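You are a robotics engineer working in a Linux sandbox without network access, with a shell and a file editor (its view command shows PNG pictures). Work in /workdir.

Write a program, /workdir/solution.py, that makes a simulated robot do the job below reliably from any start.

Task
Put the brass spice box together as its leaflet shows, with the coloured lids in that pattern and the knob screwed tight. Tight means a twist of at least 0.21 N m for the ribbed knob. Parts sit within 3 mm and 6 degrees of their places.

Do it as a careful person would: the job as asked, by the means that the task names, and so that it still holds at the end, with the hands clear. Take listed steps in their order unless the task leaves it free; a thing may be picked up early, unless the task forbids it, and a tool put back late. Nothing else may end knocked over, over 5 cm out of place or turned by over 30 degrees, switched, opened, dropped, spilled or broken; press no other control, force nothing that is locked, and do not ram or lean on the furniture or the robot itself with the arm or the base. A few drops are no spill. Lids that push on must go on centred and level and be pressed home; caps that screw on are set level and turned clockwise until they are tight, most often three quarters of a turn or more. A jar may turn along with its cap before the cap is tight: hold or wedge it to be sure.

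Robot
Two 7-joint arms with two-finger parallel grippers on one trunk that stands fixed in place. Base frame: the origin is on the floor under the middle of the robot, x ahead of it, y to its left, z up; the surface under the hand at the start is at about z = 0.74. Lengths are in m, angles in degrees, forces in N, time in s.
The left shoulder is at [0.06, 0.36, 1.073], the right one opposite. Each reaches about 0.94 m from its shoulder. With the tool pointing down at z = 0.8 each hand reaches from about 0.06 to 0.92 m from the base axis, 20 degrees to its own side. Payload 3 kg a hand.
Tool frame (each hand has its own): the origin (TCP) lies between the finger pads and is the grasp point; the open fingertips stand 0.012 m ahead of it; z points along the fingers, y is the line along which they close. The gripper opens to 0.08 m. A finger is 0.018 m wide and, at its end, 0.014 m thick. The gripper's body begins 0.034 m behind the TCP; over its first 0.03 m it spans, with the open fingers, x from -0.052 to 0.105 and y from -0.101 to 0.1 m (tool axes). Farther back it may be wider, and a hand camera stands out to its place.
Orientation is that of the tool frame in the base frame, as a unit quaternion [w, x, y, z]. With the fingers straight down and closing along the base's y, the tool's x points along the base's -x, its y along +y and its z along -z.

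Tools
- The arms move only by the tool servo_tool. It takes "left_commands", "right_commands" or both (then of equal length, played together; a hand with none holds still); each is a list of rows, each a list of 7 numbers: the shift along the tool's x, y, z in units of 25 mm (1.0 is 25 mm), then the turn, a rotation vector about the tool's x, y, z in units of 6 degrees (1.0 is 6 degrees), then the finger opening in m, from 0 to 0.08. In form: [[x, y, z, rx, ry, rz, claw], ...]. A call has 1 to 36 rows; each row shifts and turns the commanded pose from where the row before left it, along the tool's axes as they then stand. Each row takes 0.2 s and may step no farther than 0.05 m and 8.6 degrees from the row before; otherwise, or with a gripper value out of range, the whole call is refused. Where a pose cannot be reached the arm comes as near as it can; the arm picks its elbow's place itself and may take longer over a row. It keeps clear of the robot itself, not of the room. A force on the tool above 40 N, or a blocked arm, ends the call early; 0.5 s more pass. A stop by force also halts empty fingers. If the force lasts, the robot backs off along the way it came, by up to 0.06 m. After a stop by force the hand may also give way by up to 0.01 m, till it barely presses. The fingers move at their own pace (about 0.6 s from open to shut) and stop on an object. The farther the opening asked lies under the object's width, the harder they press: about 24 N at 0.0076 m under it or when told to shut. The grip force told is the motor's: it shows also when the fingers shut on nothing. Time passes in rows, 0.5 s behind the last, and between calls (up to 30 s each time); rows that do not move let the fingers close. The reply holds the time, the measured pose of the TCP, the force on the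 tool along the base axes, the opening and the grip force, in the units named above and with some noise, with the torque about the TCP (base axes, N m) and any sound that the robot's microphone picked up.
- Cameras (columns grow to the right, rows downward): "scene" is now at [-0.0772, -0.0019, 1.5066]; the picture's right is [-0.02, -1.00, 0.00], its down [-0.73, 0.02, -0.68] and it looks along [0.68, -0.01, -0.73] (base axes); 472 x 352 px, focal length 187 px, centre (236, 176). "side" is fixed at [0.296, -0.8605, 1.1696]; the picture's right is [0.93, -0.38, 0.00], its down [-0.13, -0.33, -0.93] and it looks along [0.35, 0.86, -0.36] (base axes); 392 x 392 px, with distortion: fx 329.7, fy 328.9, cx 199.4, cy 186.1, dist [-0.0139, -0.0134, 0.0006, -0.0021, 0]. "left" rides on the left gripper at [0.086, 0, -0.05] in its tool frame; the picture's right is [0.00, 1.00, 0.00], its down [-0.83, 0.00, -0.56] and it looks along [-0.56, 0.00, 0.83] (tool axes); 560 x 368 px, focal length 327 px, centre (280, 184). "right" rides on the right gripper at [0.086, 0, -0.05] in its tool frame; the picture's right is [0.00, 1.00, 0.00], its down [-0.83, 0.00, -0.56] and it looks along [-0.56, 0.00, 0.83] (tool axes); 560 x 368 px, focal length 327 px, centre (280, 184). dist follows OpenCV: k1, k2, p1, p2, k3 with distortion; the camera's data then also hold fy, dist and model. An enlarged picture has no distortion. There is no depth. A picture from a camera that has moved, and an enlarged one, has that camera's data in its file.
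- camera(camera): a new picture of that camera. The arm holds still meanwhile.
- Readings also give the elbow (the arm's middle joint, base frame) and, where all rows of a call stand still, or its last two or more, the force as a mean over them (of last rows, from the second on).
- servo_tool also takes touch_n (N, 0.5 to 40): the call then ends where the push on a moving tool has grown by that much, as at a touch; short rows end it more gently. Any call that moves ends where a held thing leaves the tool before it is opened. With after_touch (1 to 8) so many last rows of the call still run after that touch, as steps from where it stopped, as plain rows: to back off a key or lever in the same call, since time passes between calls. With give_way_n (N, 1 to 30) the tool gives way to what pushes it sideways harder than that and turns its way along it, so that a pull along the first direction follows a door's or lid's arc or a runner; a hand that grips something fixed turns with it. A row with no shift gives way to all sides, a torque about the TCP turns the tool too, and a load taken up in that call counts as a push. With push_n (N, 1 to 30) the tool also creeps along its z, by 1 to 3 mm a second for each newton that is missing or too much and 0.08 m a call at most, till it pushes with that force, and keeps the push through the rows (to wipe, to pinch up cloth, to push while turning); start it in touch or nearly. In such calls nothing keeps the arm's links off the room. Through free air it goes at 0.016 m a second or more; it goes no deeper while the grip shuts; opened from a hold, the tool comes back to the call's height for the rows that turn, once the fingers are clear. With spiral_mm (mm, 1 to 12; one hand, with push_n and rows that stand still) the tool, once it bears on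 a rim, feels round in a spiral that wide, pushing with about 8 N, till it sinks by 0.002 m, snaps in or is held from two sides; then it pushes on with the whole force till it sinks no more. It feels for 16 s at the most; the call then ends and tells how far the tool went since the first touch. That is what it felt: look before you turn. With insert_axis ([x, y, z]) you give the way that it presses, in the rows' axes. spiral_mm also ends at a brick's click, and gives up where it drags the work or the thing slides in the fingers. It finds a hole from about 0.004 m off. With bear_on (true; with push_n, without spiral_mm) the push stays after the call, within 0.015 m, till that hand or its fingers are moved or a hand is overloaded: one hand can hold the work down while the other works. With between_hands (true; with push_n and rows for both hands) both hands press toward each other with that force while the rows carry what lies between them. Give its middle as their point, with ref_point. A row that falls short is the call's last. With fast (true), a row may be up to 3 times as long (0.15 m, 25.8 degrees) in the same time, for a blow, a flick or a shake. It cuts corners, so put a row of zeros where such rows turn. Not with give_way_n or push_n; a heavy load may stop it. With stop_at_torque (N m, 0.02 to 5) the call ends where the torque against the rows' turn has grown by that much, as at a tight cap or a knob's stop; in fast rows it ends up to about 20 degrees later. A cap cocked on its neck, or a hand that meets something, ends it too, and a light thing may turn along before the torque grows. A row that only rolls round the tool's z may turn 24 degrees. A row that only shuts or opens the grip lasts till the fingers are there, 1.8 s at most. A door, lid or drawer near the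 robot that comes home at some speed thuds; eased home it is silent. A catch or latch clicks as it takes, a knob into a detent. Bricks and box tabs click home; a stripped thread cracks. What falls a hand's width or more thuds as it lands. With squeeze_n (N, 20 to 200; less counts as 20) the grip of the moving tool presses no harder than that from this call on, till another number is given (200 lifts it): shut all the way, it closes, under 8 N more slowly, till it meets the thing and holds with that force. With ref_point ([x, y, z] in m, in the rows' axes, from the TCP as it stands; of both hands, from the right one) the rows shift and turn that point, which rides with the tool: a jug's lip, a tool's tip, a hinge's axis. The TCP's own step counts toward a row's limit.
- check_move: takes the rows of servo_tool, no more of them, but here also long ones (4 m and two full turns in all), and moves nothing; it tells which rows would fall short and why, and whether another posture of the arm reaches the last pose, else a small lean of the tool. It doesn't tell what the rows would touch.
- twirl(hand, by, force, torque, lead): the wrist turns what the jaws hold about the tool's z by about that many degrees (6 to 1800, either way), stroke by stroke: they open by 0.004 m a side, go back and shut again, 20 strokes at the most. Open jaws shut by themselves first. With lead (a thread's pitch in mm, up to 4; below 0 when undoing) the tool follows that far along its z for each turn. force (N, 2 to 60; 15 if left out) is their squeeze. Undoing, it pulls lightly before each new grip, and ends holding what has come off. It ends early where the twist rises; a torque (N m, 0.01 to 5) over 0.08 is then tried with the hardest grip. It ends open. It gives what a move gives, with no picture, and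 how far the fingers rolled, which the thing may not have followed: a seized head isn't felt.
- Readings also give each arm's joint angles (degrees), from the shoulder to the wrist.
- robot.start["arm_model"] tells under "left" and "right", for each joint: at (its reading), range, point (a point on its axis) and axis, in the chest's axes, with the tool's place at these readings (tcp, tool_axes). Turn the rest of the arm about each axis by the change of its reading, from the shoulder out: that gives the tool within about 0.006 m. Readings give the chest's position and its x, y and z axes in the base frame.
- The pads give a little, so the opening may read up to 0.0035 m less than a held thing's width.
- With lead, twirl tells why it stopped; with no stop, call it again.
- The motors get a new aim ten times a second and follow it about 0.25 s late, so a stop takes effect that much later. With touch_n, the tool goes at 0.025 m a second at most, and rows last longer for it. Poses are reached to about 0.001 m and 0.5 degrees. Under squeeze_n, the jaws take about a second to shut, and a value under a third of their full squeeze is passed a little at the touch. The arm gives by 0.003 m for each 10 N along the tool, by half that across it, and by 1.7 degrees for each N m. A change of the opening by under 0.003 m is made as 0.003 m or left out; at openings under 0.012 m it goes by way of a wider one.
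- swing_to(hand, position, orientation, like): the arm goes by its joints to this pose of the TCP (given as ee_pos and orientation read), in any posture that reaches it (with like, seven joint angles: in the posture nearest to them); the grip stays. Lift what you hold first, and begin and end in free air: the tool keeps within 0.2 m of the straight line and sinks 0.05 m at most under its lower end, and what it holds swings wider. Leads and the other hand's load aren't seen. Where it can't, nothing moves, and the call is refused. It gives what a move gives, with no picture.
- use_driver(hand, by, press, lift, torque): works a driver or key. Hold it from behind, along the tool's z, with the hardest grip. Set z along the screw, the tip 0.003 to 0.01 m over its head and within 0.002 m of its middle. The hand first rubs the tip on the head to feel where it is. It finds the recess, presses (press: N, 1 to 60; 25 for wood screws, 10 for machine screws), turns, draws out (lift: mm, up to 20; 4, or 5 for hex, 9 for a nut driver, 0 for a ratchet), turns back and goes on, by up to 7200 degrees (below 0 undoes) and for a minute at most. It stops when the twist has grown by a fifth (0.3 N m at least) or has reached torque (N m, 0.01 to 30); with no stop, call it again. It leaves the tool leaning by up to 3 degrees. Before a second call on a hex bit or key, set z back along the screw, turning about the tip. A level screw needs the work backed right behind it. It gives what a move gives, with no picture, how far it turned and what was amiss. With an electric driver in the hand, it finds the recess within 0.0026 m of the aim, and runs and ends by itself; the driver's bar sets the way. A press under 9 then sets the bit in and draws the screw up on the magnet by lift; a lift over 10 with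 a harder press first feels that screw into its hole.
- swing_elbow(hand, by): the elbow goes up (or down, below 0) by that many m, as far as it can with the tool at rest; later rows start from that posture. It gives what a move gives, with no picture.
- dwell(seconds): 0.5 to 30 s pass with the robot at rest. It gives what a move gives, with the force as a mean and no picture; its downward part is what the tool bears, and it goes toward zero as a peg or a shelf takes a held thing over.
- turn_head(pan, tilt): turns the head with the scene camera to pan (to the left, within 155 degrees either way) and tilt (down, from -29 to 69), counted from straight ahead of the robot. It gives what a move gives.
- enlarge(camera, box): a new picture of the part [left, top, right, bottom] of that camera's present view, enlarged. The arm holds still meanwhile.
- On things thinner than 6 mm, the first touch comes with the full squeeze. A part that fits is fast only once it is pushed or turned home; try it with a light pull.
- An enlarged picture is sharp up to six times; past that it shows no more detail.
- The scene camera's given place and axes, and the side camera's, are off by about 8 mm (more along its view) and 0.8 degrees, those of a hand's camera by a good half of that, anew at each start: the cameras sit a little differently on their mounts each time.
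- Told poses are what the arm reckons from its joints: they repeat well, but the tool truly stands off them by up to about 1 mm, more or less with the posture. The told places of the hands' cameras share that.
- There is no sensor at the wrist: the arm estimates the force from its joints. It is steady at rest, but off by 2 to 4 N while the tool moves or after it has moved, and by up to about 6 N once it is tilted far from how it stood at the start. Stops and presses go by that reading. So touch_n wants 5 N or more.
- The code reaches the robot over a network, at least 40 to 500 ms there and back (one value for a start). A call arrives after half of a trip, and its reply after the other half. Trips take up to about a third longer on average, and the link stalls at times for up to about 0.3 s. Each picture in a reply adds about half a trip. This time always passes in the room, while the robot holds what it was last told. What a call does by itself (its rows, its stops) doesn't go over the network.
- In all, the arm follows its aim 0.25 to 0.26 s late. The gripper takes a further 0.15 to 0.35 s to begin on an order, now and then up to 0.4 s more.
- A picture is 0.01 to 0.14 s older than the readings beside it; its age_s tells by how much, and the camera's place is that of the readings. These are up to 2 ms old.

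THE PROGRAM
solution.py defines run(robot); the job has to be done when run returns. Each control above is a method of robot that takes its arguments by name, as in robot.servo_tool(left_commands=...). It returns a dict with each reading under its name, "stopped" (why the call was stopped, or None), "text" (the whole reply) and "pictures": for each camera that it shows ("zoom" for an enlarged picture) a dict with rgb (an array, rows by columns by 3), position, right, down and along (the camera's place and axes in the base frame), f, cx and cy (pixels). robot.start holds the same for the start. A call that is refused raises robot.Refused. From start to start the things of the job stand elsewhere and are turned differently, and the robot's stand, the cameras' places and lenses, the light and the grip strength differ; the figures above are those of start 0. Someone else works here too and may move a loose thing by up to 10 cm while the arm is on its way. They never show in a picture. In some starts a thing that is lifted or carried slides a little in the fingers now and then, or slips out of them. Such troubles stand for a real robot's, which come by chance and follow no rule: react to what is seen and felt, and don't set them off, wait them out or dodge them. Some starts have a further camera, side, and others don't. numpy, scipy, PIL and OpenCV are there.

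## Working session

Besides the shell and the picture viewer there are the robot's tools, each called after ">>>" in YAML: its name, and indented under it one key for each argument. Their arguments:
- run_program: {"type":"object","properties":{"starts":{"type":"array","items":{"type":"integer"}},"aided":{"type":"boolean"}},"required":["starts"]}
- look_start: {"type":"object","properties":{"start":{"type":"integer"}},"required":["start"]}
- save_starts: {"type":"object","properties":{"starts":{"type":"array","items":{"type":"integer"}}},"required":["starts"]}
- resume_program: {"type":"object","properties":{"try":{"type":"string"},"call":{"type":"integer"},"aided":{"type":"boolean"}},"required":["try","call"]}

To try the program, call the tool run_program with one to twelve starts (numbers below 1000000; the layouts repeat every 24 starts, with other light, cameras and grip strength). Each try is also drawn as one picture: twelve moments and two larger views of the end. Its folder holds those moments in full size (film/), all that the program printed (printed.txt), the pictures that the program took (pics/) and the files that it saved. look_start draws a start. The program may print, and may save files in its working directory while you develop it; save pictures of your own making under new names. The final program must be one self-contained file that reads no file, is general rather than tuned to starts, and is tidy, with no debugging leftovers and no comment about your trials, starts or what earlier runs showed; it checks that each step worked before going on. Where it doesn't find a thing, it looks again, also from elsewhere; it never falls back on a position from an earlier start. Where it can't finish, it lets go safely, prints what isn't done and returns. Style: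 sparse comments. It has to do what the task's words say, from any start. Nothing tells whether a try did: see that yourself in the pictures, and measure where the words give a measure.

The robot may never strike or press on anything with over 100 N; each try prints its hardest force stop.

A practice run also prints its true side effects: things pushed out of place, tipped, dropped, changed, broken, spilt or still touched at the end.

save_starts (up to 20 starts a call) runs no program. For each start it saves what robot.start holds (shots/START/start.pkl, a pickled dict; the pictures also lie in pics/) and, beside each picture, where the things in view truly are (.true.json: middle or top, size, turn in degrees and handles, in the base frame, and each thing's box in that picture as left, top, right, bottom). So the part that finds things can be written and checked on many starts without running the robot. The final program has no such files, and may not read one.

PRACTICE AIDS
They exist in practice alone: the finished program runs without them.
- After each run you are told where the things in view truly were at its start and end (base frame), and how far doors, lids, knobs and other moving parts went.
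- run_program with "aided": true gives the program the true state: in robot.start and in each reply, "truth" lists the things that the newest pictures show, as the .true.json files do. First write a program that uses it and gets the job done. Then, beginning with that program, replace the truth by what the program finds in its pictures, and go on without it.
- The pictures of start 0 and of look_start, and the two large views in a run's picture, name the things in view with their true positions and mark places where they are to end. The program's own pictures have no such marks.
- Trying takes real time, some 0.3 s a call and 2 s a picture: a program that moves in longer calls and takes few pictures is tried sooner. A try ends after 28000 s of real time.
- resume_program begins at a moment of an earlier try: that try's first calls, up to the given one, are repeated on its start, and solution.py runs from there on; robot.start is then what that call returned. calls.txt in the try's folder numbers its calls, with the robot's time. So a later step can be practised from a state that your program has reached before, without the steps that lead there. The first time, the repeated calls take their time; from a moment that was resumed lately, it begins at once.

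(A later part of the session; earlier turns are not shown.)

View /workdir/view/a.png

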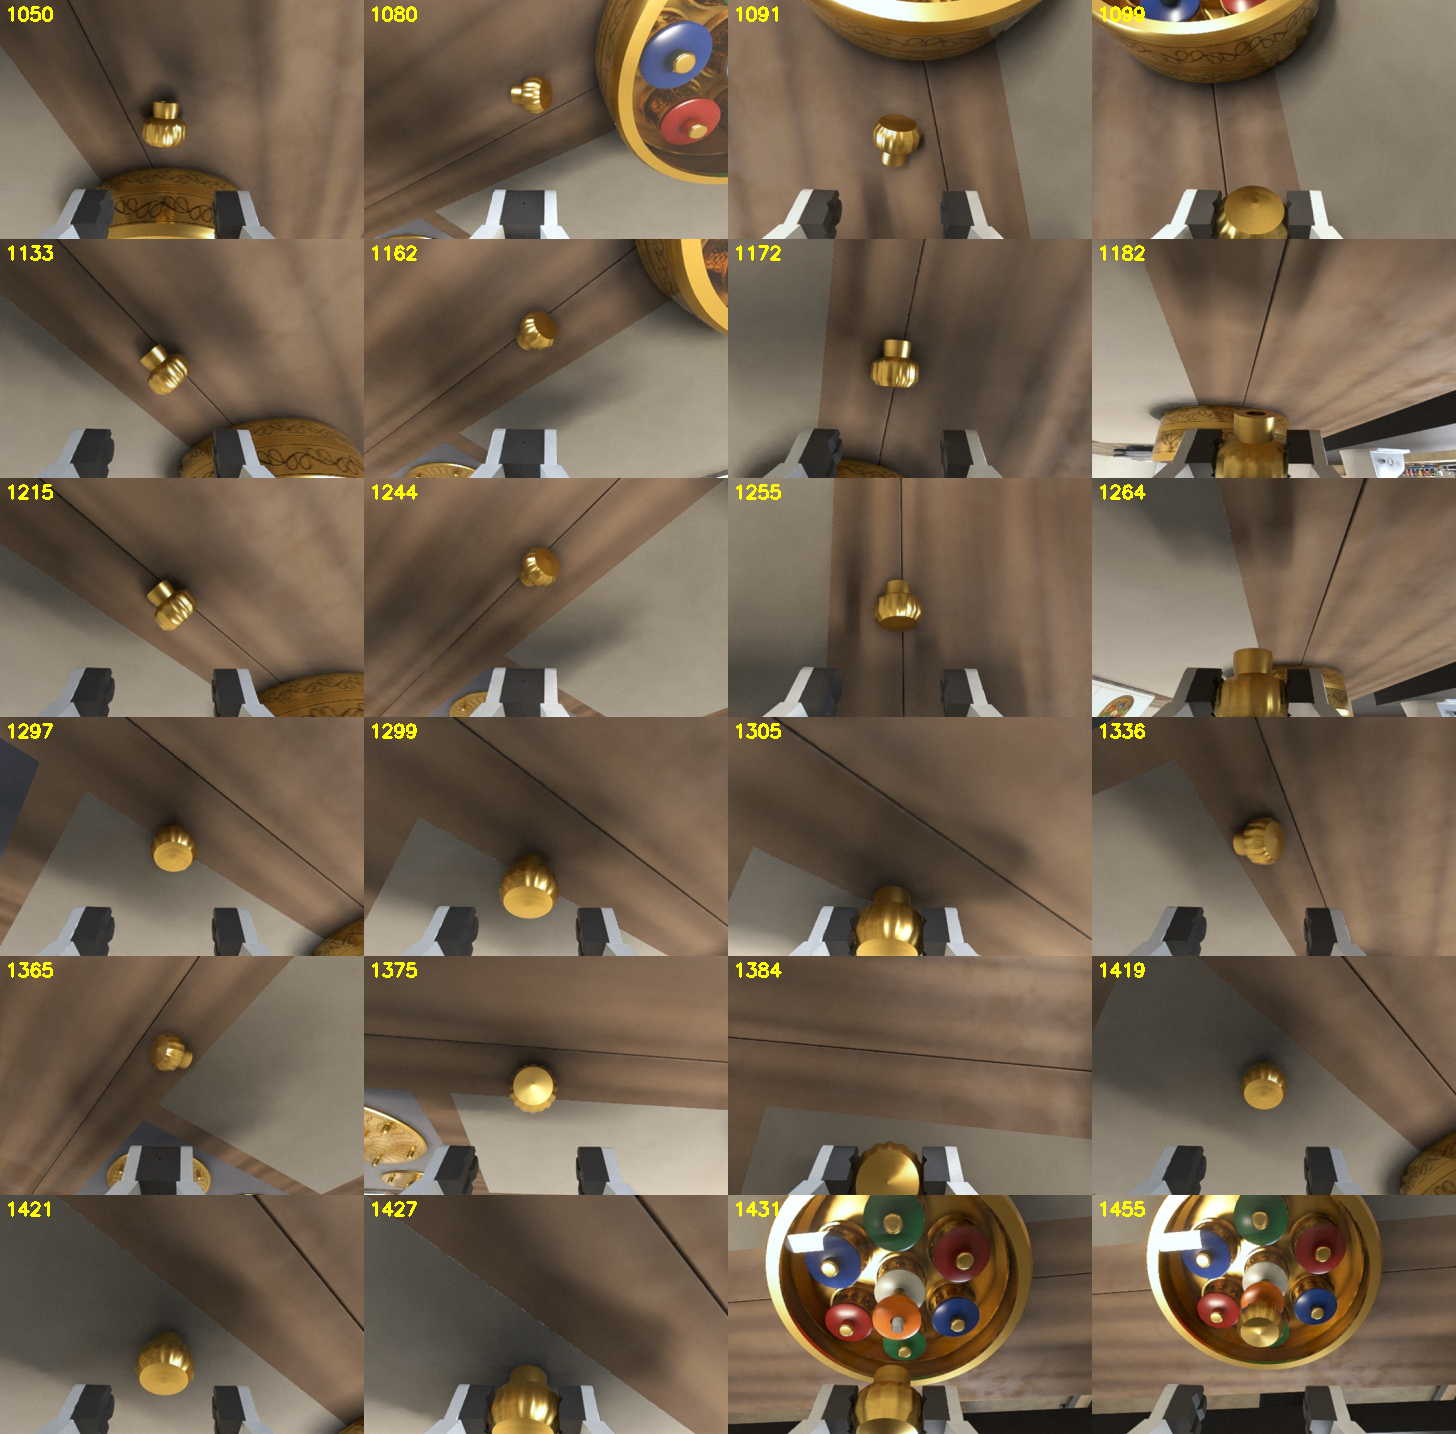

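```bash
cd /workdir; cat dev/src/35_fallen.py; sed -n 60,164p dev/src/30_find.py
```

```text
def edge_maps(picture, known):
    """For each of eight directions, how clear an edge lies nearby that no known part accounts for."""
    unexplained = picture.clear.copy()
    for part in known:
        points, tangents = visible_outline(picture, part, [other for other in known if other is not part])
        strokes = np.stack([points - 0.003 * tangents, points + 0.003 * tangents], 1)
        for ends in picture.project(placed(strokes, part.pose)):
            cv2.line(unexplained, *ends.astype(int).tolist(), 0.3, 3)
    down, right = np.gradient(picture.rgb, axis=(0, 1))
    strengths = np.array([np.linalg.norm(x * right + y * down, axis=2) for x, y in unit(np.arange(8) * 22.5)])
    strengths = np.maximum(strengths - np.roll(strengths, 4, 0), 0)
    strengths = (unexplained * strengths / (strengths + 10)).astype(np.float32)
    return np.array([cv2.GaussianBlur(cv2.dilate(strength, np.ones((3, 3))), (0, 0), 1.5) for strength in strengths])


def edge_merit(picture, maps, part, shifts):
    points, tangents = visible_outline(picture, part, ())
    stride = max(2, len(points) // 60)
    pixels, normals = image_normals(picture, points[::stride], tangents[::stride], part.pose)
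    moves = np.round(picture.project(part.middle + shifts) - picture.project(part.middle)).astype(int)
    _, height, width = maps.shape
    directions = np.round(heading(normals.T) / 22.5).astype(int) % 8
    starts = directions * height * width + pixels.astype(int) @ [1, width]
    return maps.take(starts[:, None] + moves @ [1, width], mode="clip").sum(0) / (len(starts) + 10)


def leans_up_to(most, step):
    for lean in range(0, most + 1, step):
        count = int(360 / step * np.sin(np.radians(lean))) + 1
        yield from lean * unit(np.arange(count) * 360 / count)


def around_middle(part, middle, lean):
    return part.moved(backed(pose(middle, 0, lean), -part.shape.height / 2))


def rocked(part, step):
    """The part as it is, and leaning by a step to each of six sides."""
    turns = [turn_of(part.pose) @ turn_of(pose((0, 0, 0), 0, step * side)) for side in unit(np.arange(6) * 60)]
    return [part] + [around_middle(part, part.middle, pose_from(part.middle, turn, 0)[4:]) for turn in turns]


def flipped(part):
    return around_middle(part, part.middle, (part.lean - 180) * unit(heading(part.pose[4:])))


def engraving(pictures, cup, others):
    """How strongly the pictures show fine dark lines on the band next to a cup's mouth."""
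    lines = []
    for picture in pictures:
        points, _ = visible_outline(picture, replace(cup, kind="band"), others)
        dark = cv2.morphologyEx(np.log(picture.rgb.sum(2) + 30), cv2.MORPH_BLACKHAT, np.ones((5, 5)))
        lines.extend(picture.sample(dark, picture.project(placed(points, cup.pose))))
    return sum(lines) / (len(lines) + 10)


def is_reversed(pictures, part, others, margin=0.0):
    if part.kind != "cup":
        return part.kind == "washer" and part.lean > 90
    return engraving(pictures, flipped(part), others) > engraving(pictures, part, others) + margin


def find_fallen(pictures, missing, spots, known):
    """Searches for a part in any attitude, with its lowest point level with one of the spots."""
    def best_shift(part, shifts):
        merit = sum(edge_merit(picture, edges, part, shifts) for picture, edges in zip(pictures, maps))
        return replace(part, pose=shifted(part.pose, shifts[merit.argmax()]), score=merit.max())

    def credit(part):
        points = placed(ring(0.9 * shape.radius - 0.002, shape.waist), part.pose)
        colours = (part.colour, "brass") if part.kind == "lid" and part.lean > 60 else (part.colour,)
        coloured = sum(seen_mean(pictures, colour, points)[0].mean() for colour in colours) > 0.35
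        apart = all(np.linalg.norm(part.middle - other.middle) > 0.012 for other in known if other.shape.radius < 0.05)
        return part.score * (coloured and apart)

    shape, maps, trials = missing.shape, [edge_maps(picture, known) for picture in pictures], []
    step, most = {"cover": (5, 25), "washer": (18, 90)}.get(missing.kind, (18, 180))
    cells = np.unique((spots - spots.min(0)) // 0.037, axis=0, return_inverse=True)[1].ravel()
    for cell, lean in itertools.product(range(cells.max() + 1), leans_up_to(most, step)):
        middles = spots[cells == cell] + [0, 0, shape.depth(shape.height / 2, np.hypot(*lean))]
        trials.append(best_shift(around_middle(missing, middles.mean(0), lean), middles - middles.mean(0)))
    for keep, fineness in ((90, 0.55), (40, 0.35), (24, 0.2)):
        shifts = fineness * box_corners(*[np.linspace(-0.012, 0.012, 7)] * 3)
        trials = [max((best_shift(near, shifts) for near in rocked(part, fineness * step)), key=lambda near: near.score)
                  for part in sorted(trials, key=credit, reverse=True)[:keep]]
    for keep in (12, 6, 3, 1):
        trials = [refine_jointly(pictures, part, known, FREE) for part in trials]
        trials = sorted(trials, key=credit, reverse=True)[:keep]
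    best = replace(trials[0], score=credit(trials[0]))
    return flipped(best) if is_reversed(pictures, best, known) else best


def find_patches(pictures, ignored):
    """The places on the table where a coloured patch stands out the most."""
    spots = box_corners(*(np.arange(low, high, 0.006) for low, high in zip(*WORKSPACE)), [TABLE + 0.008])
    rings = (("any", 0.006, 1.0), ("any", 0.035, -0.6), ("navy", 0.035, -0.6))
    merit = sum(weight * seen_mean(pictures, colour, spots[:, None] + ring(radius, 0, 6))[0].mean(1)
                for colour, radius, weight in rings)
    for thing in ignored:
        merit[np.linalg.norm(spots[:, :2] - thing.xy, axis=1) < 0.02] = 0
    while merit.max() > 0.4:
        near = np.linalg.norm(spots - spots[merit.argmax()], axis=1)
        yield spots[(near < 0.025) & (merit > merit.max() - 0.15)].mean(0)
        merit[near < 0.04] = 0


def spots_around(centre, radius, levels):
    line = np.arange(-radius, radius, 0.0025)
    spots = box_corners(line, line, levels)
    return spots[np.hypot(spots[:, 0], spots[:, 1]) < radius] + [centre[0], centre[1], 0]


            if gains[line, last] > best[0]:
                first = last + 1 - sums[line, last::-1][:widest].argmin()
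                best = (gains[line, last], rows[line, [first, last]], [first, last])
        if best[1] is None:
            break
        right, left = np.c_[xs[best[1]] - 0.002, ys[best[2]] + [-0.002, 0.002]]
        boards.append(Board(right, left))
        evidence[:, (ys > right[1] - 0.08) & (ys < left[1] + 0.08)] = -1
    return [board for board in boards if is_printed(pictures, board)]


def is_printed(pictures, board):
    spots = board.face(*np.meshgrid(np.arange(0, board.width, 0.004), np.arange(0.01, 0.2, 0.004)))
    inks = [seen_mean(pictures, colour, spots) for colour in ("orange", "red", "green", "blue")]
    return sum(ink.sum() / max(seen.sum(), 1) for ink, seen in inks) > 0.004


def read_pattern(pictures, boards):
    """The lids' colours in the leaflet's view from above, anticlockwise from the right, or None."""
    pattern, best = None, 0.08
    dots = (0.020 * unit(np.arange(6) * 60) * [-1, 1])[:, None] + 0.005 * unit(np.arange(6) * 60)
    for board, picture in itertools.product(boards, pictures):
        middles = box_corners(np.arange(0.0, board.width, 0.002), np.arange(0.025, 0.07, 0.002), [0])[:, :2]
        spots = board.face(*np.moveaxis(middles[:, None, None] + dots, -1, 0))
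        around = board.face(*np.moveaxis(middles[:, None] + 0.041 * unit(np.arange(12) * 30), -1, 0))
        red, blue = (picture.sample(c, picture.project(spots)).mean(-1) for c in picture.chroma())
        inks = np.array([red + 0.5 * blue, -red - 0.3 * blue, blue])
        order = np.argsort(-inks, axis=-1)
        ranked = np.take_along_axis(inks, order, -1)
        apart = (np.sort(np.hstack(order[..., :2]), axis=1) == np.arange(6)).all(1)
        paper = picture.sample(picture.colours["white"], picture.project(around)).mean(1)
        merit = (ranked[..., 1] - ranked[..., 2]).min(0) * apart * picture.shows(spots).all((1, 2)) * (paper > 0.6)
        if merit.max(initial=0) > best:
            best = merit.max()
            pairs = order[:, merit.argmax(), :2]
            pattern = [LID_COLOURS[1 + np.argwhere(pairs == dot)[0, 0]] for dot in range(6)]
    return pattern


def marks_of(kind, colour):
    """Rings that tell a part: (colour, radius, height on the near side, height on the far side, weight)."""
    brass = "brass"
    return {
        "tin": [(brass, 0.087, 0.015, 0.025, 0.4), (brass, 0.06, 0.01, 0.01, 0.3), (brass, 0.03, 0.01, 0.01, 0.3),
                (brass, 0.106, 0.0, 0.031, -0.9)],
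        "rim": [(brass, 0.092, 0.028, 0.028, 1.0), (brass, 0.106, 0.0, 0.031, -0.9)],
        "cover": [(brass, 0.091, 0.037, 0.037, 0.8), (brass, 0.006, 0.046, 0.046, 0.2),
                  (brass, 0.106, 0.0, 0.039, -0.7), (brass, 0.05, 0.039, 0.039, -0.5)],
        "cup": [(brass, 0.018, 0.004, 0.033, 0.7), (brass, 0.009, 0.017, 0.017, 0.3),
                (brass, 0.0255, 0.0, 0.034, -0.8), ("navy", 0.034, 0.0, 0.0, -0.35)],
        "lid": [(colour, 0.0175, 0.009, 0.009, 0.45), (colour, 0.013, 0.010, 0.010, 0.2),
                (brass, 0.003, 0.017, 0.017, 0.35), (colour, 0.026, 0.004, 0.009, -0.7),
                (colour, 0.003, 0.017, 0.017, -0.2 * (colour != "white"))],
        "washer": [("orange", 0.0125, 0.006, 0.006, 0.6), ("orange", 0.008, 0.006, 0.006, 0.4),
                   ("orange", 0.021, 0.0, 0.006, -0.8), ("orange", 0.001, 0.006, 0.006, -0.2)],
        "knob": [(brass, 0.0115, 0.017, 0.023, 0.6), (brass, 0.002, 0.027, 0.027, 0.4),
                 (brass, 0.0195, 0.004, 0.026, -0.9), ("navy", 0.028, 0.0, 0.0, -0.35)],
    }[kind]


def likeness(picture, kind, colour, feet):
    """How much the picture looks like the part at each of the feet, and how much of the part it would show."""
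    toward = picture.eye[:2] - feet[:, :2]
    score, shown = np.zeros(len(feet)), []
    for name, radius, near, far, weight in marks_of(kind, colour):
        circle = ring(radius, 0, 6 if radius < 0.005 else 16 if radius < 0.04 else 32)
        points = feet[:, None] + circle
        points[..., 2] += np.where(toward @ circle[:, :2].T > 0, near, far)
        pixels = picture.project(points)
        clear = picture.sample(picture.clear, pixels) > 0.99
        score += weight * (picture.sample(picture.colours[name], pixels) * clear).sum(1) / np.maximum(clear.sum(1), 1)
        shown.append(clear.mean(1))
    large = SHAPES[kind].radius > 0.05
    return score, ramp(np.mean(shown, 0), 0.3, 0.8) if large else ramp(np.min(shown, 0), 0.45, 0.9)


def candidates(pictures, kind, colour, low, high, z=TABLE):
    """The places within a rectangle that look most like the part, best first."""
    shape = SHAPES[kind]
    step = 0.006 if shape.radius > 0.05 else 0.003
    feet = box_corners(np.arange(low[0], high[0], step), np.arange(low[1], high[1], step), [z])
    name, radius, near, _, _ = marks_of(kind, colour)[0]
    probes = feet[:, None] + ring(radius, near, 5)
    strength, seen = seen_mean(pictures, name, probes)
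    feet = feet[strength.sum(1) > 0.35 * np.maximum(seen.sum(1), 1)]
    if not len(feet):
        return []
    scores, weights = np.moveaxis([likeness(picture, kind, colour, feet) for picture in pictures], 1, 0)
    merit = (scores * weights).sum(0) / np.maximum(weights.sum(0), 0.6)
    found = []
    while merit.max() > 0.3:
        best = merit.argmax()
        found.append(Part(kind, colour, pose(feet[best]), merit[best]))
        merit[np.linalg.norm(feet - feet[best], axis=1) < 1.5 * shape.radius] = 0
    return found


def find_clutter(pictures):
    """Posts that stand for whatever coloured things are left in the pictures."""
    xs, ys, zs = np.arange(0.25, 1.0, 0.012), np.arange(-0.66, 0.6, 0.012), TABLE + np.arange(0.004, 0.06, 0.01)
    columns = box_corners(xs, ys, zs).reshape(-1, len(zs), 3)
    heights = np.cumprod(seen_mean(pictures, "any", columns)[0] > 0.7, axis=1).sum(1)
    return [Part("post", "", pose(column[height - 1])) for column, height in zip(columns, heights) if height]
```

```bash
cd /workdir; cat dev/src/10_picture.py dev/src/40_calibrate.py; sed -n 120,203p dev/src/20_fit.py
```

```text
class Picture:
    """A hand camera's picture, with the camera's mounting error taken out."""

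    def __init__(self, shot, tool, opening, mount, tint):
        self.rgb = cv2.GaussianBlur(shot["rgb"].astype(np.float32), (0, 0), 0.6)
        self.f, self.centre = shot["f"], np.array([shot["cx"], shot["cy"]])
        self.told_eye = np.array(shot["position"])
        self.told_axes = np.column_stack([shot["right"], shot["down"], shot["along"]])
        self.tool, self.opening = tool, opening
        self.set_mount(mount)
        self.tint = tint or self.colour_cast()
        self.colours = self.classify(self.tint)

    def set_mount(self, mount):
        self.eye, self.axes = self.mounted(mount)
        self.clear = self.mask_fingers(margin=0.002 if mount.any() else 0.007)

    def mounted(self, mount):
        return (self.told_eye + self.told_axes @ mount[:3],
                self.told_axes @ Rotation.from_rotvec(mount[3:]).as_matrix())

    def project(self, points, mount=None):
        eye, axes = (self.eye, self.axes) if mount is None else self.mounted(mount)
        local = (points - eye) @ axes
        return self.centre + self.f * local[..., :2] / np.maximum(local[..., 2:], 1e-3)

    def sample(self, image, pixels):
        count = pixels.size // 2
        block = np.zeros((count // 512 + 1, 512, 2), np.float32)
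        block.reshape(-1, 2)[:count] = pixels.reshape(-1, 2) - 0.5
        values = cv2.remap(image, block, None, cv2.INTER_LINEAR, borderMode=cv2.BORDER_CONSTANT)
        return values.reshape(-1, *image.shape[2:])[:count].reshape(pixels.shape[:-1] + image.shape[2:])

    def shows(self, points):
        return self.sample(self.clear, self.project(points)) > 0.99

    def mask_fingers(self, margin):
        clear = np.ones(self.rgb.shape[:2], np.float32)
        inner = self.opening / 2 - margin
        blocks = ((0.009, 0.014, (-0.007, FINGERTIP + margin)), (0.011, 0.027, (-0.034, -0.022)))
        for side in (-1, 1):
            tip, root = (box_corners((-x - margin, x + margin), (side * inner, side * (inner + y + 2 * margin)), zs)
                         for x, y, zs in blocks)
            for corners in (tip, np.vstack([tip[::2], root])):
                pixels = self.project(self.tool[:3] + corners @ tool_axes(self.tool).T)
                cv2.fillConvexPoly(clear, cv2.convexHull(np.round(pixels).astype(np.int32)), 0)
        clear[:3] = clear[-3:] = clear[:, :3] = clear[:, -3:] = 0
        return clear

    def blank(self, corners):
        """Takes what lies behind a convex body out of the picture."""
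        if ((corners - self.eye) @ self.axes[:, 2]).min() > 0.01:
            cv2.fillConvexPoly(self.clear, cv2.convexHull(np.round(self.project(corners)).astype(np.int32)), 0)

    def chroma(self):
        logs = np.log(self.rgb + 4)
        return logs[..., 0] - logs[..., 1], logs[..., 2] - logs[..., 1]

    def colour_cast(self):
        """From the table and mats that fill a wide view."""
        red, blue = self.chroma()
        green = np.median(red + blue) / 2
        warm = np.clip(np.median(red - blue) / 2 - 0.2, -0.05, 0.05)
        return green + warm, green - warm

    def classify(self, tint):
        red, blue = (c - t for c, t in zip(self.chroma(), tint))
        light = self.rgb.mean(2)
        usual = np.median(light)
        pale = ramp(np.hypot(red - 0.08, blue + 0.10), 0.27, 0.17)
        orange = ramp(red + 0.25 * blue, 0.26, 0.36) * ramp(-blue - 0.45 * red, 0.15, 0.35)
        brass = ramp(-blue - 0.7 * red, 0.16, 0.30) * ramp(red, -0.15, -0.03) * ramp(-blue, 0.25, 0.40) * (1 - orange)
        colours = {
            "brass": np.maximum(brass, 0.8 * ramp(self.rgb[..., :2].min(2), 215, 240)),
            "orange": orange,
            "red": ramp(red + 0.6 * blue, 0.33, 0.50) * ramp(blue + 0.5 * red, 0.0, 0.1),
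            "green": ramp(-red, 0.05, 0.25) * ramp(-blue, 0.05, 0.2),
            "blue": ramp(blue, 0.08, 0.25) * ramp(blue - red, 0.35, 0.55),
            "white": pale * ramp(light / usual, 1.15, 1.4),
            "navy": ramp(blue, -0.09, -0.01),
        }
        colours["any"] = np.max([colours[name] for name in ("brass", "orange", "red", "green", "blue")], 0)
        return {name: value.astype(np.float32) for name, value in colours.items()}


MOUNT_UNITS = np.array([0.001] * 3 + [np.radians(0.1)] * 3)
MOUNT_PRIOR = np.array([0.3] * 3 + [0.6] * 3)


def softened(misses, slack):
    return np.sign(misses) * slack * np.sqrt(np.log1p((misses / slack) ** 2))


def adjust(pictures, tins, mount, rounds):
    """Fits the camera's mount and one pose of the tin to all pictures, beginning from one pose per picture."""
    def unpack(values):
        return values[:6] * MOUNT_UNITS, pose([*values[6:8] / 1000, TABLE], values[8])

    def misses(values):
        mount, p = unpack(values)
        edges = np.concatenate([m.weights * m.misses(p, mount) for m in matches])
        return np.r_[softened(edges, slack), MOUNT_PRIOR * values[:6]]

    guess = np.r_[mount / MOUNT_UNITS, np.mean([tin.xy for tin in tins], 0) * 1000, tins[0].pose[3]]
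    for window, slack in rounds:
        matches = [m for m in (match_edges(picture, tin, (), window) for picture, tin in zip(pictures, tins)) if m]
        if len(matches) < 3:
            return mount, replace(tins[0], score=0.0)
        guess = least_squares(misses, guess, max_nfev=8).x
        mount, p = unpack(guess)
        tins = [tins[0].moved(p)] * len(pictures)
        for picture in pictures:
            picture.set_mount(mount)
    return mount, replace(tins[0], score=np.mean([np.mean(m.weights * (np.abs(m.misses(p)) < 0.8)) for m in matches]))


def calibrate(pictures, tin):
    """Solves for a camera's mounting error from pictures of the tin taken from several sides."""
    trials = []
    for ahead in np.linspace(-0.018, 0.018, 7):
        mount = np.array([0, 0, ahead, 0, 0, 0])
        for picture in pictures:
            picture.set_mount(mount)
        start = turn_tin(pictures[1], tin)
        tins = [slide(picture, slide(picture, start, (), 0.018), (), 0.003) for picture in pictures]
        trials.append(adjust(pictures, tins, mount, ((3.0, 3.0), (3.0, 1.0), (2.0, 0.6))))
    mount, tin = max(trials, key=lambda trial: trial[1].score)
    for picture in pictures:
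        picture.set_mount(mount)
    return adjust(pictures, [tin] * len(pictures), mount, ((3.0, 1.0), (2.0, 0.5), (1.5, 0.4), (1.5, 0.4)))


        return ((self.picture.project(placed(self.points, p), mount) - self.pixels) * self.normals).sum(1)


def match_edges(picture, part, others, window):
    points, tangents = visible_outline(picture, part, others)
    if len(points) < 12:
        return None
    pixels, normals = image_normals(picture, points, tangents, part.pose)
    offsets = np.arange(-window, window + 0.01, 0.25)
    strength = edge_strength(picture, pixels[:, None] + offsets[:, None] * normals[:, None], normals[:, None])
    peaks = (strength[:, 1:-1] >= strength[:, :-2]) & (strength[:, 1:-1] > strength[:, 2:])
    merit = peaks * np.sqrt(strength[:, 1:-1]) * np.exp(-(offsets[1:-1] / window) ** 2)
    best = merit.argmax(1) + 1
    peak = strength[np.arange(len(best)), best] * (merit.max(1) > 0)
    return Match(picture, points, pixels + offsets[best, None] * normals, normals, ramp(peak, 3, 20))


XY, XYZ, XYZ_YAW, FREE = (0, 1), (0, 1, 2), (0, 1, 2, 3), (0, 1, 2, 4, 5)
POSE_UNITS = np.array([0.001, 0.001, 0.001, 1.0, 1.0, 1.0])


def refine_jointly(pictures, part, others, free):
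    """Fits the part to the pictures' edges; its score becomes the share of its outline that is borne out."""
    def changed(change):
        p = part.pose.copy()
        p[list(free)] += change * POSE_UNITS[list(free)]
        return p

    def misses(change):
        return np.concatenate([match.weights * match.misses(changed(change)) for match in matches] + [0.2 * change])

    scale = pixels_per_metre(pictures[0], part)
    for window in (max(2.5, 0.0012 * scale), max(2.0, 0.0007 * scale), max(1.5, 0.0005 * scale)):
        matches = [match for picture in pictures if (match := match_edges(picture, part, others, window))]
        if not matches:
            return replace(part, score=0.0)
        fit = least_squares(misses, np.zeros(len(free)), loss="cauchy", f_scale=window / 4, max_nfev=12)
        part = part.moved(changed(fit.x))
    tolerance = max(0.8, 0.0003 * scale)
    borne = np.concatenate([match.weights * (np.abs(match.misses(part.pose)) < tolerance) for match in matches])
    return replace(part, score=float(borne.mean()) * len(matches) / len(pictures))


def refine(picture, part, others=(), free=XY):
    return refine_jointly([picture], part, others, free)


def best_of(fits):
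    """The first fit, unless another one is clearly better."""
    return max(fits, key=lambda fit: fit.score + 0.05 * (fit is fits[0]))


def locate(picture, part, others, span):
    """The height is fitted too, as the arm's reckoning of it is off by a few millimetres at long reach."""
    free = XYZ_YAW if part.kind == "tin" else XYZ
    starts = [slide(picture, part, others, span)]
    if part.kind == "lid":
        # The upper edge of a lid's rim can pass for the lower edge of a lid that lies farther off.
        starts.append(part.moved(shifted(starts[0].pose, 0.04 * (picture.eye - part.middle))))
    return best_of([refine(picture, refine(picture, start, others, free), others, free) for start in starts])


def turn_tin(picture, tin):
    """Finds the tin by its rim, and then which way its seats lie."""
    def merit(candidate):
        points, tangents = visible_outline(picture, candidate, ())
        if len(points) < 12:
            return 0
        strength = edge_strength(picture, *image_normals(picture, points, tangents, candidate.pose))
        return np.mean(strength / (strength + 25))

    tin = tin.at(locate(picture, tin.outermost(), (), 0.018).xy)
    turns = np.arange(-180, 180, 2) if tin.contents else np.arange(-30, 30, 1.5)
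    return max((tin.moved(turned(tin.pose, turn)) for turn in turns), key=merit)


def fit_held(picture, part):
    """Fits a part between the fingers, where it may have slid along the pads or swung about the line of closing."""
    line = np.linspace(-0.009, 0.009, 19)
    shifts = box_corners(line, (-0.001, 0.0, 0.001), line) @ tool_axes(picture.tool).T
    starts = (part, slide(picture, part, (), 0, shifts))
    return best_of([refine(picture, refine(picture, start, (), XYZ), (), FREE) for start in starts])
```

```bash
cd /workdir; cat dev/src/65_plan.py; cat dev/log.py; cat dev/ed.py
```

```text
HOVER, LIFT, STROKE = 0.06, 0.046, 180
TILTS = (0, 8, 16, 24, -8, -16, -24, -32, -40, -46, -52, -55, -58, -61)
MOST_FORWARD, MOST_BACKWARD = 28, -50


def wide_opening(part, across=0.0):
    return part.grip_width + 0.015 + 2 * abs(across)


def release_opening(part):
    return part.grip_width + (0.004 if part.kind == "cup" else 0.009)


def drop(tilt):
    """How far the fingers reach below the TCP."""
    return unit(abs(tilt)) @ (FINGERTIP, 0.009)


def grasp_pose(part, yaw, tilt=0, aside=0.0, across=0.0):
    """The fingers close along a level line; a tilted hand takes the part with the low corner of its pads."""
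    p = pose((0, 0, 0), yaw, tilt * unit(yaw))
    axes = tool_axes(p)
    contact = axes @ [aside + 0.006 * np.clip(-4 * axes[2, 0], -1, 1), across, FINGERTIP]
    return shifted(p, part.pose[:3] + [-contact[0], -contact[1], part.shape.grip_height + drop(tilt)])


def approach(grasp):
    return backed(grasp, HOVER), grasp, raised(grasp, LIFT)


def holds_on(part):
    """Ways to hold a fallen part: the width, the point between the pads, and whether they close along its axis."""
    shape = part.shape
    if part.kind in ("lid", "cover") and part.lean < 50:
        yield shape.grip_width, part.on_axis(shape.grip_height + 0.004) + [0, 0, 0.008], False
    if part.kind != "cover":
        yield 2 * shape.radius, part.on_axis(shape.waist), False
        yield shape.height, part.middle, True
    if part.kind == "lid" and 60 < part.lean < 120:
        yield 0.009, part.on_axis(0.0045) + [0, 0, shape.radius], True


def righted(part, grasp):
    """The part and the tool after the hand has tilted as far as it can to turn the part upright."""
    yaw = grasp[3]
    tilt = np.clip(grasp[4:] @ unit(yaw) - part.leaning(yaw), MOST_BACKWARD, MOST_FORWARD)
    tool = pose(grasp[:3], yaw, tilt * unit(yaw))
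    return Grip(part, grasp).part_at(tool), tool


def ranked(poses, rooms, ample, costs):
    """The poses that touch nothing, those with more room and less cost first."""
    merits = np.minimum(rooms, ample) * 1000 - costs
    return [poses[index] for index in np.argsort(-merits) if rooms[index] > 0.001]


@dataclass
class Plan:
    arm: Arm
    part: Part
    grasps: list
    receivers: tuple = ()
    across: float = 0.0


class Planner:
    def __init__(self, bench, arms):
        self.bench, self.arms = bench, arms

    def room(self, arm, points, poses, things):
        """For each pose, how far the hand's points and the forearm stay from the things and the table.

        The forearm hangs lower when the hand leans toward the arm's own side.
        """
        dips = [0.14 * max(tool_axes(p)[:2, 2] @ unit(arm.bearing(p) + 90 * arm.sign), 0) for p in poses]
        wrists = np.array([raised(arm.wrist(p), -dip) for p, dip in zip(poses, dips)]).reshape(-1, 6)
        return np.min([clearance(points, poses, things, self.bench.boards), wrists[:, 2] - 0.05 - TABLE,
                       clearance(FOREARM, wrists, things, ())], 0)

    def way_in(self, arm, opening, poses, things):
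        hand = hand_points(opening)
        above = [clearance(hand, [backed(p, back) for p in poses], things, self.bench.boards)
                 for back in (0.025, HOVER)]
        return np.min([self.room(arm, hand, poses, things), *above], 0)

    def grasps(self, arm, part, tilts=(0,), aside=0.0, across=0.0, things=None):
        """A tilted hand reaches farther, and the arm's model errs on the safe side for it."""
        poses = [grasp_pose(part, yaw, tilt, aside, across)
                 for tilt in tilts for yaw in arm.yaws(part.pose, 7.5 - abs(tilt) / 12)]
        poses = [p for p in poses if arm.reaches(p, 0.01 - 0.0003 * np.hypot(*p[4:]))]
        things = self.bench.things(part) if things is None else things
        blind = clearance(SIGHT_LINE, poses, things, ()) < 0.003
        costs = [0.12 * np.hypot(*p[4:]) + 0.01 * abs(arm.roll(p) + 30) + 300 * max(0.012 - arm.slack(p), 0)
                 for p in poses]
        return ranked(poses, self.way_in(arm, wide_opening(part, across), poses, things), 0.01, 6 * blind + costs)

    def rightings(self, arm, part, centre, endwise, opening):
        """Grasps on a fallen part; those that can turn it nearest to upright come first."""
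        poses, costs = [], []
        for yaw in arm.yaws(part.pose, 6):
            askew = abs(np.degrees(np.arcsin(abs(turn_of(part.pose)[:2, 2] @ unit(yaw + 90)))) - 90 * endwise)
            for tilt, rise in itertools.product((MOST_FORWARD, 14, 0, -16, -32, -42, MOST_BACKWARD), (0, 0.004, 0.008)):
                z = max(centre[2] + rise, part.lowest + drop(tilt) + 0.002)
                grasp = pose([*centre[:2], z], yaw, tilt * unit(yaw))
                if askew < 14 and arm.reaches(grasp):
                    poses.append(grasp)
                    costs.append(0.15 * righted(part, grasp)[0].lean + 0.03 * abs(tilt) + 0.2 * askew + 400 * rise
                                 + 0.01 * abs(arm.roll(grasp) + 45))
        things = [thing for thing in self.bench.things() if not is_shadow(thing, part)]
        return ranked(poses, self.way_in(arm, opening, poses, things), 0.007, costs)

    def fittings(self, arm, step, grip):
        """Poses of the tool that set a held part in its place."""
        foot = self.bench.tin.holding(step).pose[:3]
        poses = [grip.tool_for(foot, yaw) for yaw in arm.yaws(foot, 5)]
        poses = [p for p in poses if arm.reaches(p) and (step.kind != "knob" or arm.reaches(turned(p, -STROKE)))]
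        rooms = self.bench.room(hand_points(release_opening(step)), poses)
        midway = -STROKE / 2 if step.kind == "knob" else 0
        return ranked(poses, rooms, 0.005, [0.004 * abs(arm.roll(turned(p, midway)) + 45) for p in poses])

    def best_aside(self, arm, step):
        """How far off the middle of the pads to hold a part, so that the fingers fit beside its place; or None."""
        best, most = None, 0.0
        for aside in (0.0, 0.004, -0.004) if step.kind == "cup" else (0.0,):
            poses = self.fittings(arm, step, Grip(step, grasp_pose(step, 0, 0, aside)))[:1]
            room = min(self.bench.room(hand_points(release_opening(step)), poses).max(initial=0), 0.004)
            if room > most + 0.0005:
                best, most = aside, room
        return best

    def plans(self, step):
        """Ways to go on: fit a part directly, or else bring one nearer, or else clear what is in its way.

        A part at the edge of reach is taken off the middle, so that one finger draws it in as the jaws close.
        """
        parts = [part for part in self.bench.loose if alike(part, step)]
        asides = {arm: aside for arm in self.arms if (aside := self.best_aside(arm, step)) is not None}
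        if not parts or not asides:
            raise Mishap(f"no {step} is in reach of its place" if parts else f"no {step} is to be seen")
        pairs = sorted(itertools.product(self.arms, parts), key=lambda pair: gap(pair[0].shoulder, pair[1].xy))
        for arm, part in pairs:
            if arm in asides:
                yield Plan(arm, part, self.grasps(arm, part, aside=asides[arm]))
        spare = (0.08 - wide_opening(step)) / 2
        for across, (arm, part) in itertools.product(spare * np.array([0, 0.5, -0.5, 1, -1]), pairs):
            yield Plan(arm, part, self.grasps(arm, part, TILTS, across=across), tuple(asides), across)
        for arm, part in pairs:
            fixed = [thing for thing in self.bench.things(part) if thing not in self.bench.loose]
            for grasp in self.grasps(arm, part, TILTS, things=fixed)[:1]:
                for other in self.bench.loose:
                    if other is not part and self.way_in(arm, wide_opening(part), [grasp], [other]) < 0.004:
                        yield Plan(arm, other, self.grasps(arm, other, TILTS), tuple(self.arms))

    def free_spots(self, arm, grip, tool, receivers):
        """Poses of the tool that set a held part down, well apart from other things and near enough for a receiver."""
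        start = grip.part_at(tool).xy
        feet = box_corners(np.arange(0.36, 0.72, 0.02), np.arange(-0.4, 0.41, 0.02), [TABLE])
        radius, things = grip.part.shape.radius, self.bench.things()
        footprint = disc(radius + 0.025, 0)
        for foot in sorted(feet, key=lambda foot: gap(foot, start) + 6 * self.bench.off_ground(foot, radius)):
            wanted = gap(foot, grip.part.xy) > 0.07 and any(gap(foot, other.shoulder) < 0.75 for other in receivers)
            if wanted and self.bench.room(footprint, [pose(foot + [0, 0, 0.004])]) > 0.002:
                poses = [grip.tool_for(foot, tool[3] + turn) for turn in sorted(range(-180, 181, 20), key=abs)]
                poses = [p for p in poses if arm.reaches(p)]
                rooms = self.way_in(arm, wide_opening(grip.part), poses, things)
                poses = list(itertools.compress(poses, rooms > 0.005))
                yield from poses[:1]
                yield from [p for p in poses if arm.wrist(p)[2] > arm.wrist(poses[0])[2] + 0.06][:1]

    def routes(self, arm, goal):
        """Clear ways from the hand's pose to the goal, the low and direct ones first."""
        start, points, things = arm.pose, arm.points(), self.bench.things()
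        needed = min(0.01, *(self.room(arm, points, [start, goal], things) - 0.002))
        rises = (0, 0.015, 0.03, 0.05, 0.08, 0.14)
        plumbs = (0, 0.01) if np.abs([start[4:], goal[4:]]).max() > 30 else (0,)
        for pull, rise, plumb in sorted(itertools.product((0, 0.08, 0.18), rises, plumbs), key=sum):
            level = min(start[2], goal[2]) + rise
            ends = [raised(p, max(level - p[2], 0)) for p in (start, goal)]
            inner = [shifted(p, -unit(arm.bearing(p)) * np.clip(gap(p, arm.shoulder) - 0.55, 0, pull)) for p in ends]
            if plumb:
                inner = [pose(p[:3], p[3]) for p in inner]
                if not all(map(arm.reaches, inner)):
                    continue
            via = [start, ends[0], *inner, ends[1], goal]
            via = [p for before, p in zip(via, via[1:]) if not np.allclose(before, p)] or [goal]
            if self.room(arm, points, path_through([start, *via], 0.012, 6), things).min() > needed:
                yield via




# ---------------- development logging ----------------
import pickle, time, traceback, builtins
_f=open('log.txt','w'); _rec=[]; _S={'n':0,'truth':{},'clock':0,'mis':0}
def L(*a): _f.write(f"[{_S['n']} {_S['clock']:.0f}s] "+' '.join(map(str,a))+'\n'); _f.flush()
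def print(*a):
    L('PRINT',*a)
def r4(p): return '('+' '.join(f'{v:.4f}' for v in p[:3])+' '+' '.join(f'{v:.1f}' for v in p[3:])+')'
def tr(part):
    key={'cup':'spice cup','lid':part.colour+' cup lid','stud':'cover'}.get(part.kind,part.kind)
    c=[t for t in _S['truth'] if key in t['name'] and (part.kind!='cup' or 'lid' not in t['name'])]
    if not c: return ''
    t=min(c,key=lambda t:gap(t['centre'],part.xy)); e=(part.xy-t['centre'][:2])*1000
    return f"T[err {e[0]:.1f} {e[1]:.1f} dz {(part.pose[2]-t['foot_top_z'][0])*1000:.1f} tilt {t['tilt']}]"
_call=Arm.call
def call(self,name,**kw):
    _S['n']+=1; r=_call(self,name,**kw); _S['clock']=r.get('clock',_S['clock'])
    if name=='camera':
        _S['truth']=r.get('truth') or []
        sh={k:v for k,v in r['pictures'][self.side].items() if k!='rgb'}
        _rec.append(dict(n=_S['n'],side=self.side,shot=sh,tool=self.pose,opening=self.read('opening'),mount=self.mount,tint=self.tint,truth=_S['truth'],fits=[])); _S['pic']=_rec[-1]
    elif name=='check_move':
        if 'fall short' in r['text']: L('  check:',r['text'][:200])
    else:
        o={k:v for k,v in kw.items() if 'commands' not in k and k!='insert_axis'}
        if r['stopped'] or o or _S.get('v'): L('   ',self.side[0],o,r4(self.pose),'F',self.read('wrist_force'),'tz',self.read('wrist_torque')[2],'op',self.read('opening'),'|',str(r['stopped'])[:90])
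    return r
Arm.call=call
def _plain(p): return (p.kind,p.colour,p.pose.copy(),[_plain(c) for c in p.contents])
_locate=locate
def locate(picture,part,others,span,free=None):
    if part.kind=='rim': return _locate(picture,part,others,span)
    s=_locate(picture,part,others,span); _S['pic']['fits'].append((_plain(part),[_plain(o) for o in others if o.kind!='post'],span,free,_plain(s),s.score))
    lk=f"like {likeness(picture,s.kind,s.colour,s.pose[None,:3])[0][0]:.2f}" if s.kind!='stud' else ''
    L('  locate',s,r4(s.pose),'moved',np.round((s.pose-part.pose)[:3]*1000,1),f'score {s.score:.2f}',lk,tr(s)); return s
_fit_held=fit_held
def fit_held(picture,part):
    s=_fit_held(picture,part); _S['pic']['fits'].append((_plain(part),[],0,'held',_plain(s),s.score))
    L('  held',s,'d',np.round((s.pose-part.pose)[:3]@tool_axes(picture.tool)*1000,1),np.round((s.pose-part.pose)[4:],1),f'score {s.score:.2f}',tr(s)); return s
def wrap_(cls,name,before=None,after=None):
    f=getattr(cls,name)
    def g(self,*a,**k):
        if before: L(before(self,*a))
        r=f(self,*a,**k)
        if after: L(after(self,r,*a))
        return r
    setattr(cls,name,g)
wrap_(Job,'pick',lambda s,p:f"PICK {p.arm.side} {p.part} {r4(p.part.pose)} n{len(p.grasps)} {r4(p.grasps[0])} room {s.bench.room(hand_points(wide_opening(p.part,p.across)),p.grasps[:1],p.part)[0]*1000:.0f} {'stage %.3f'%p.across if p.receivers else ''}")
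wrap_(Job,'set_down',lambda s,a,r:'SETDOWN')
wrap_(Job,'insert',None,lambda s,r,a,st:f"IN {st} {r4(r)} off {np.round((a.pose-r)[:3]*1000,1)} room {s.bench.room(hand_points(release_opening(st)),[r])[0]*1000:.1f}")
wrap_(Job,'calibrate',None,lambda s,r,a,v:f"CAL {a.side} {np.round(a.mount[:3]*1000,1)} {np.round(np.degrees(a.mount[3:]),2)} {r4(s.bench.tin.pose)} {s.bench.tin.score:.2f} {tr(s.bench.tin)}")
wrap_(Job,'survey',None,lambda s,r:f"SURVEY posts {len(s.bench.clutter)} boards {[(b.right.round(2).tolist(),b.left.round(2).tolist()) for b in s.bench.boards]} "+'; '.join(f"{p} {p.xy.round(3)} {p.score:.2f}" for p in s.bench.loose)+f" MISSING {Counter(map(str,s.bench.todo))-Counter(map(str,s.bench.loose))}")
_ff=find_fallen
def find_fallen(pictures,missing,spots,known):
    t=time.process_time(); q=_ff(pictures,missing,spots,known)
    T=min(_S['truth'] or [dict(centre=q.middle,name='',tilt=0)],key=lambda t:np.linalg.norm(q.middle-t['centre']))
    _S['pic']['fallen']=(_plain(missing),len(pictures),spots.mean(0),np.ptp(spots,axis=0),[_plain(k) for k in known],_plain(q),q.score)
    L(f"FALLEN {missing} n{len(pictures)} at {spots.mean(0).round(3)} -> {r4(q.pose)} lean {q.lean:.0f} score {q.score:.2f} cpu {time.process_time()-t:.0f} T[{T['name']} {T['tilt']} {np.round((q.middle-T['centre'])*1000)}]"); return q
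wrap_(Job,'take_fallen',lambda s,a,p,g:f"RIGHT {a.side} w{p.grip_width} {r4(g)} resid {righted(p,g)[0].lean:.0f}")
wrap_(Job,'retrieve',None,lambda s,r,m:f"RETRIEVED {m} {r}")
_stroke=stroke
def stroke(arm,knob,start,angle,pace,**o):
    _S['v']=1
    try: r=_stroke(arm,knob,start,angle,pace,**o)
    finally: _S['v']=0
    L(f"STROKE {angle} {'!' if r[0] else ''} {r[1]:.2f}"); return r
MISHAP_LIMIT=10
def run(robot):
    job=Job(robot); t0=time.process_time()
    for f in (job.work,job.finish):
        try: f()
        except Exception: L(traceback.format_exc())
    L('END todo',[str(s) for s in job.bench.todo] if job.bench.steps and job.bench.tin else None,'tight',job.twist,'cpu',round(time.process_time()-t0))
    pickle.dump(_rec,open('rec.pkl','wb'))
def sub(f,a,b):
    s=open(f).read(); assert s.count(a)==1,(f,a,s.count(a)); open(f,'w').write(s.replace(a,b))
def between(f,a,b,new):
    s=open(f).read(); i=s.index(a); j=s.index(b,i); open(f,'w').write(s[:i]+new+s[j:])
H,PI,FI,FD,CA,CL,A,B,P,J=['/workdir/dev/src/'+n+'.py' for n in '00_head 10_picture 20_fit 30_find 40_calibrate 45_clear 50_arm 60_bench 65_plan 70_job'.split()]
```

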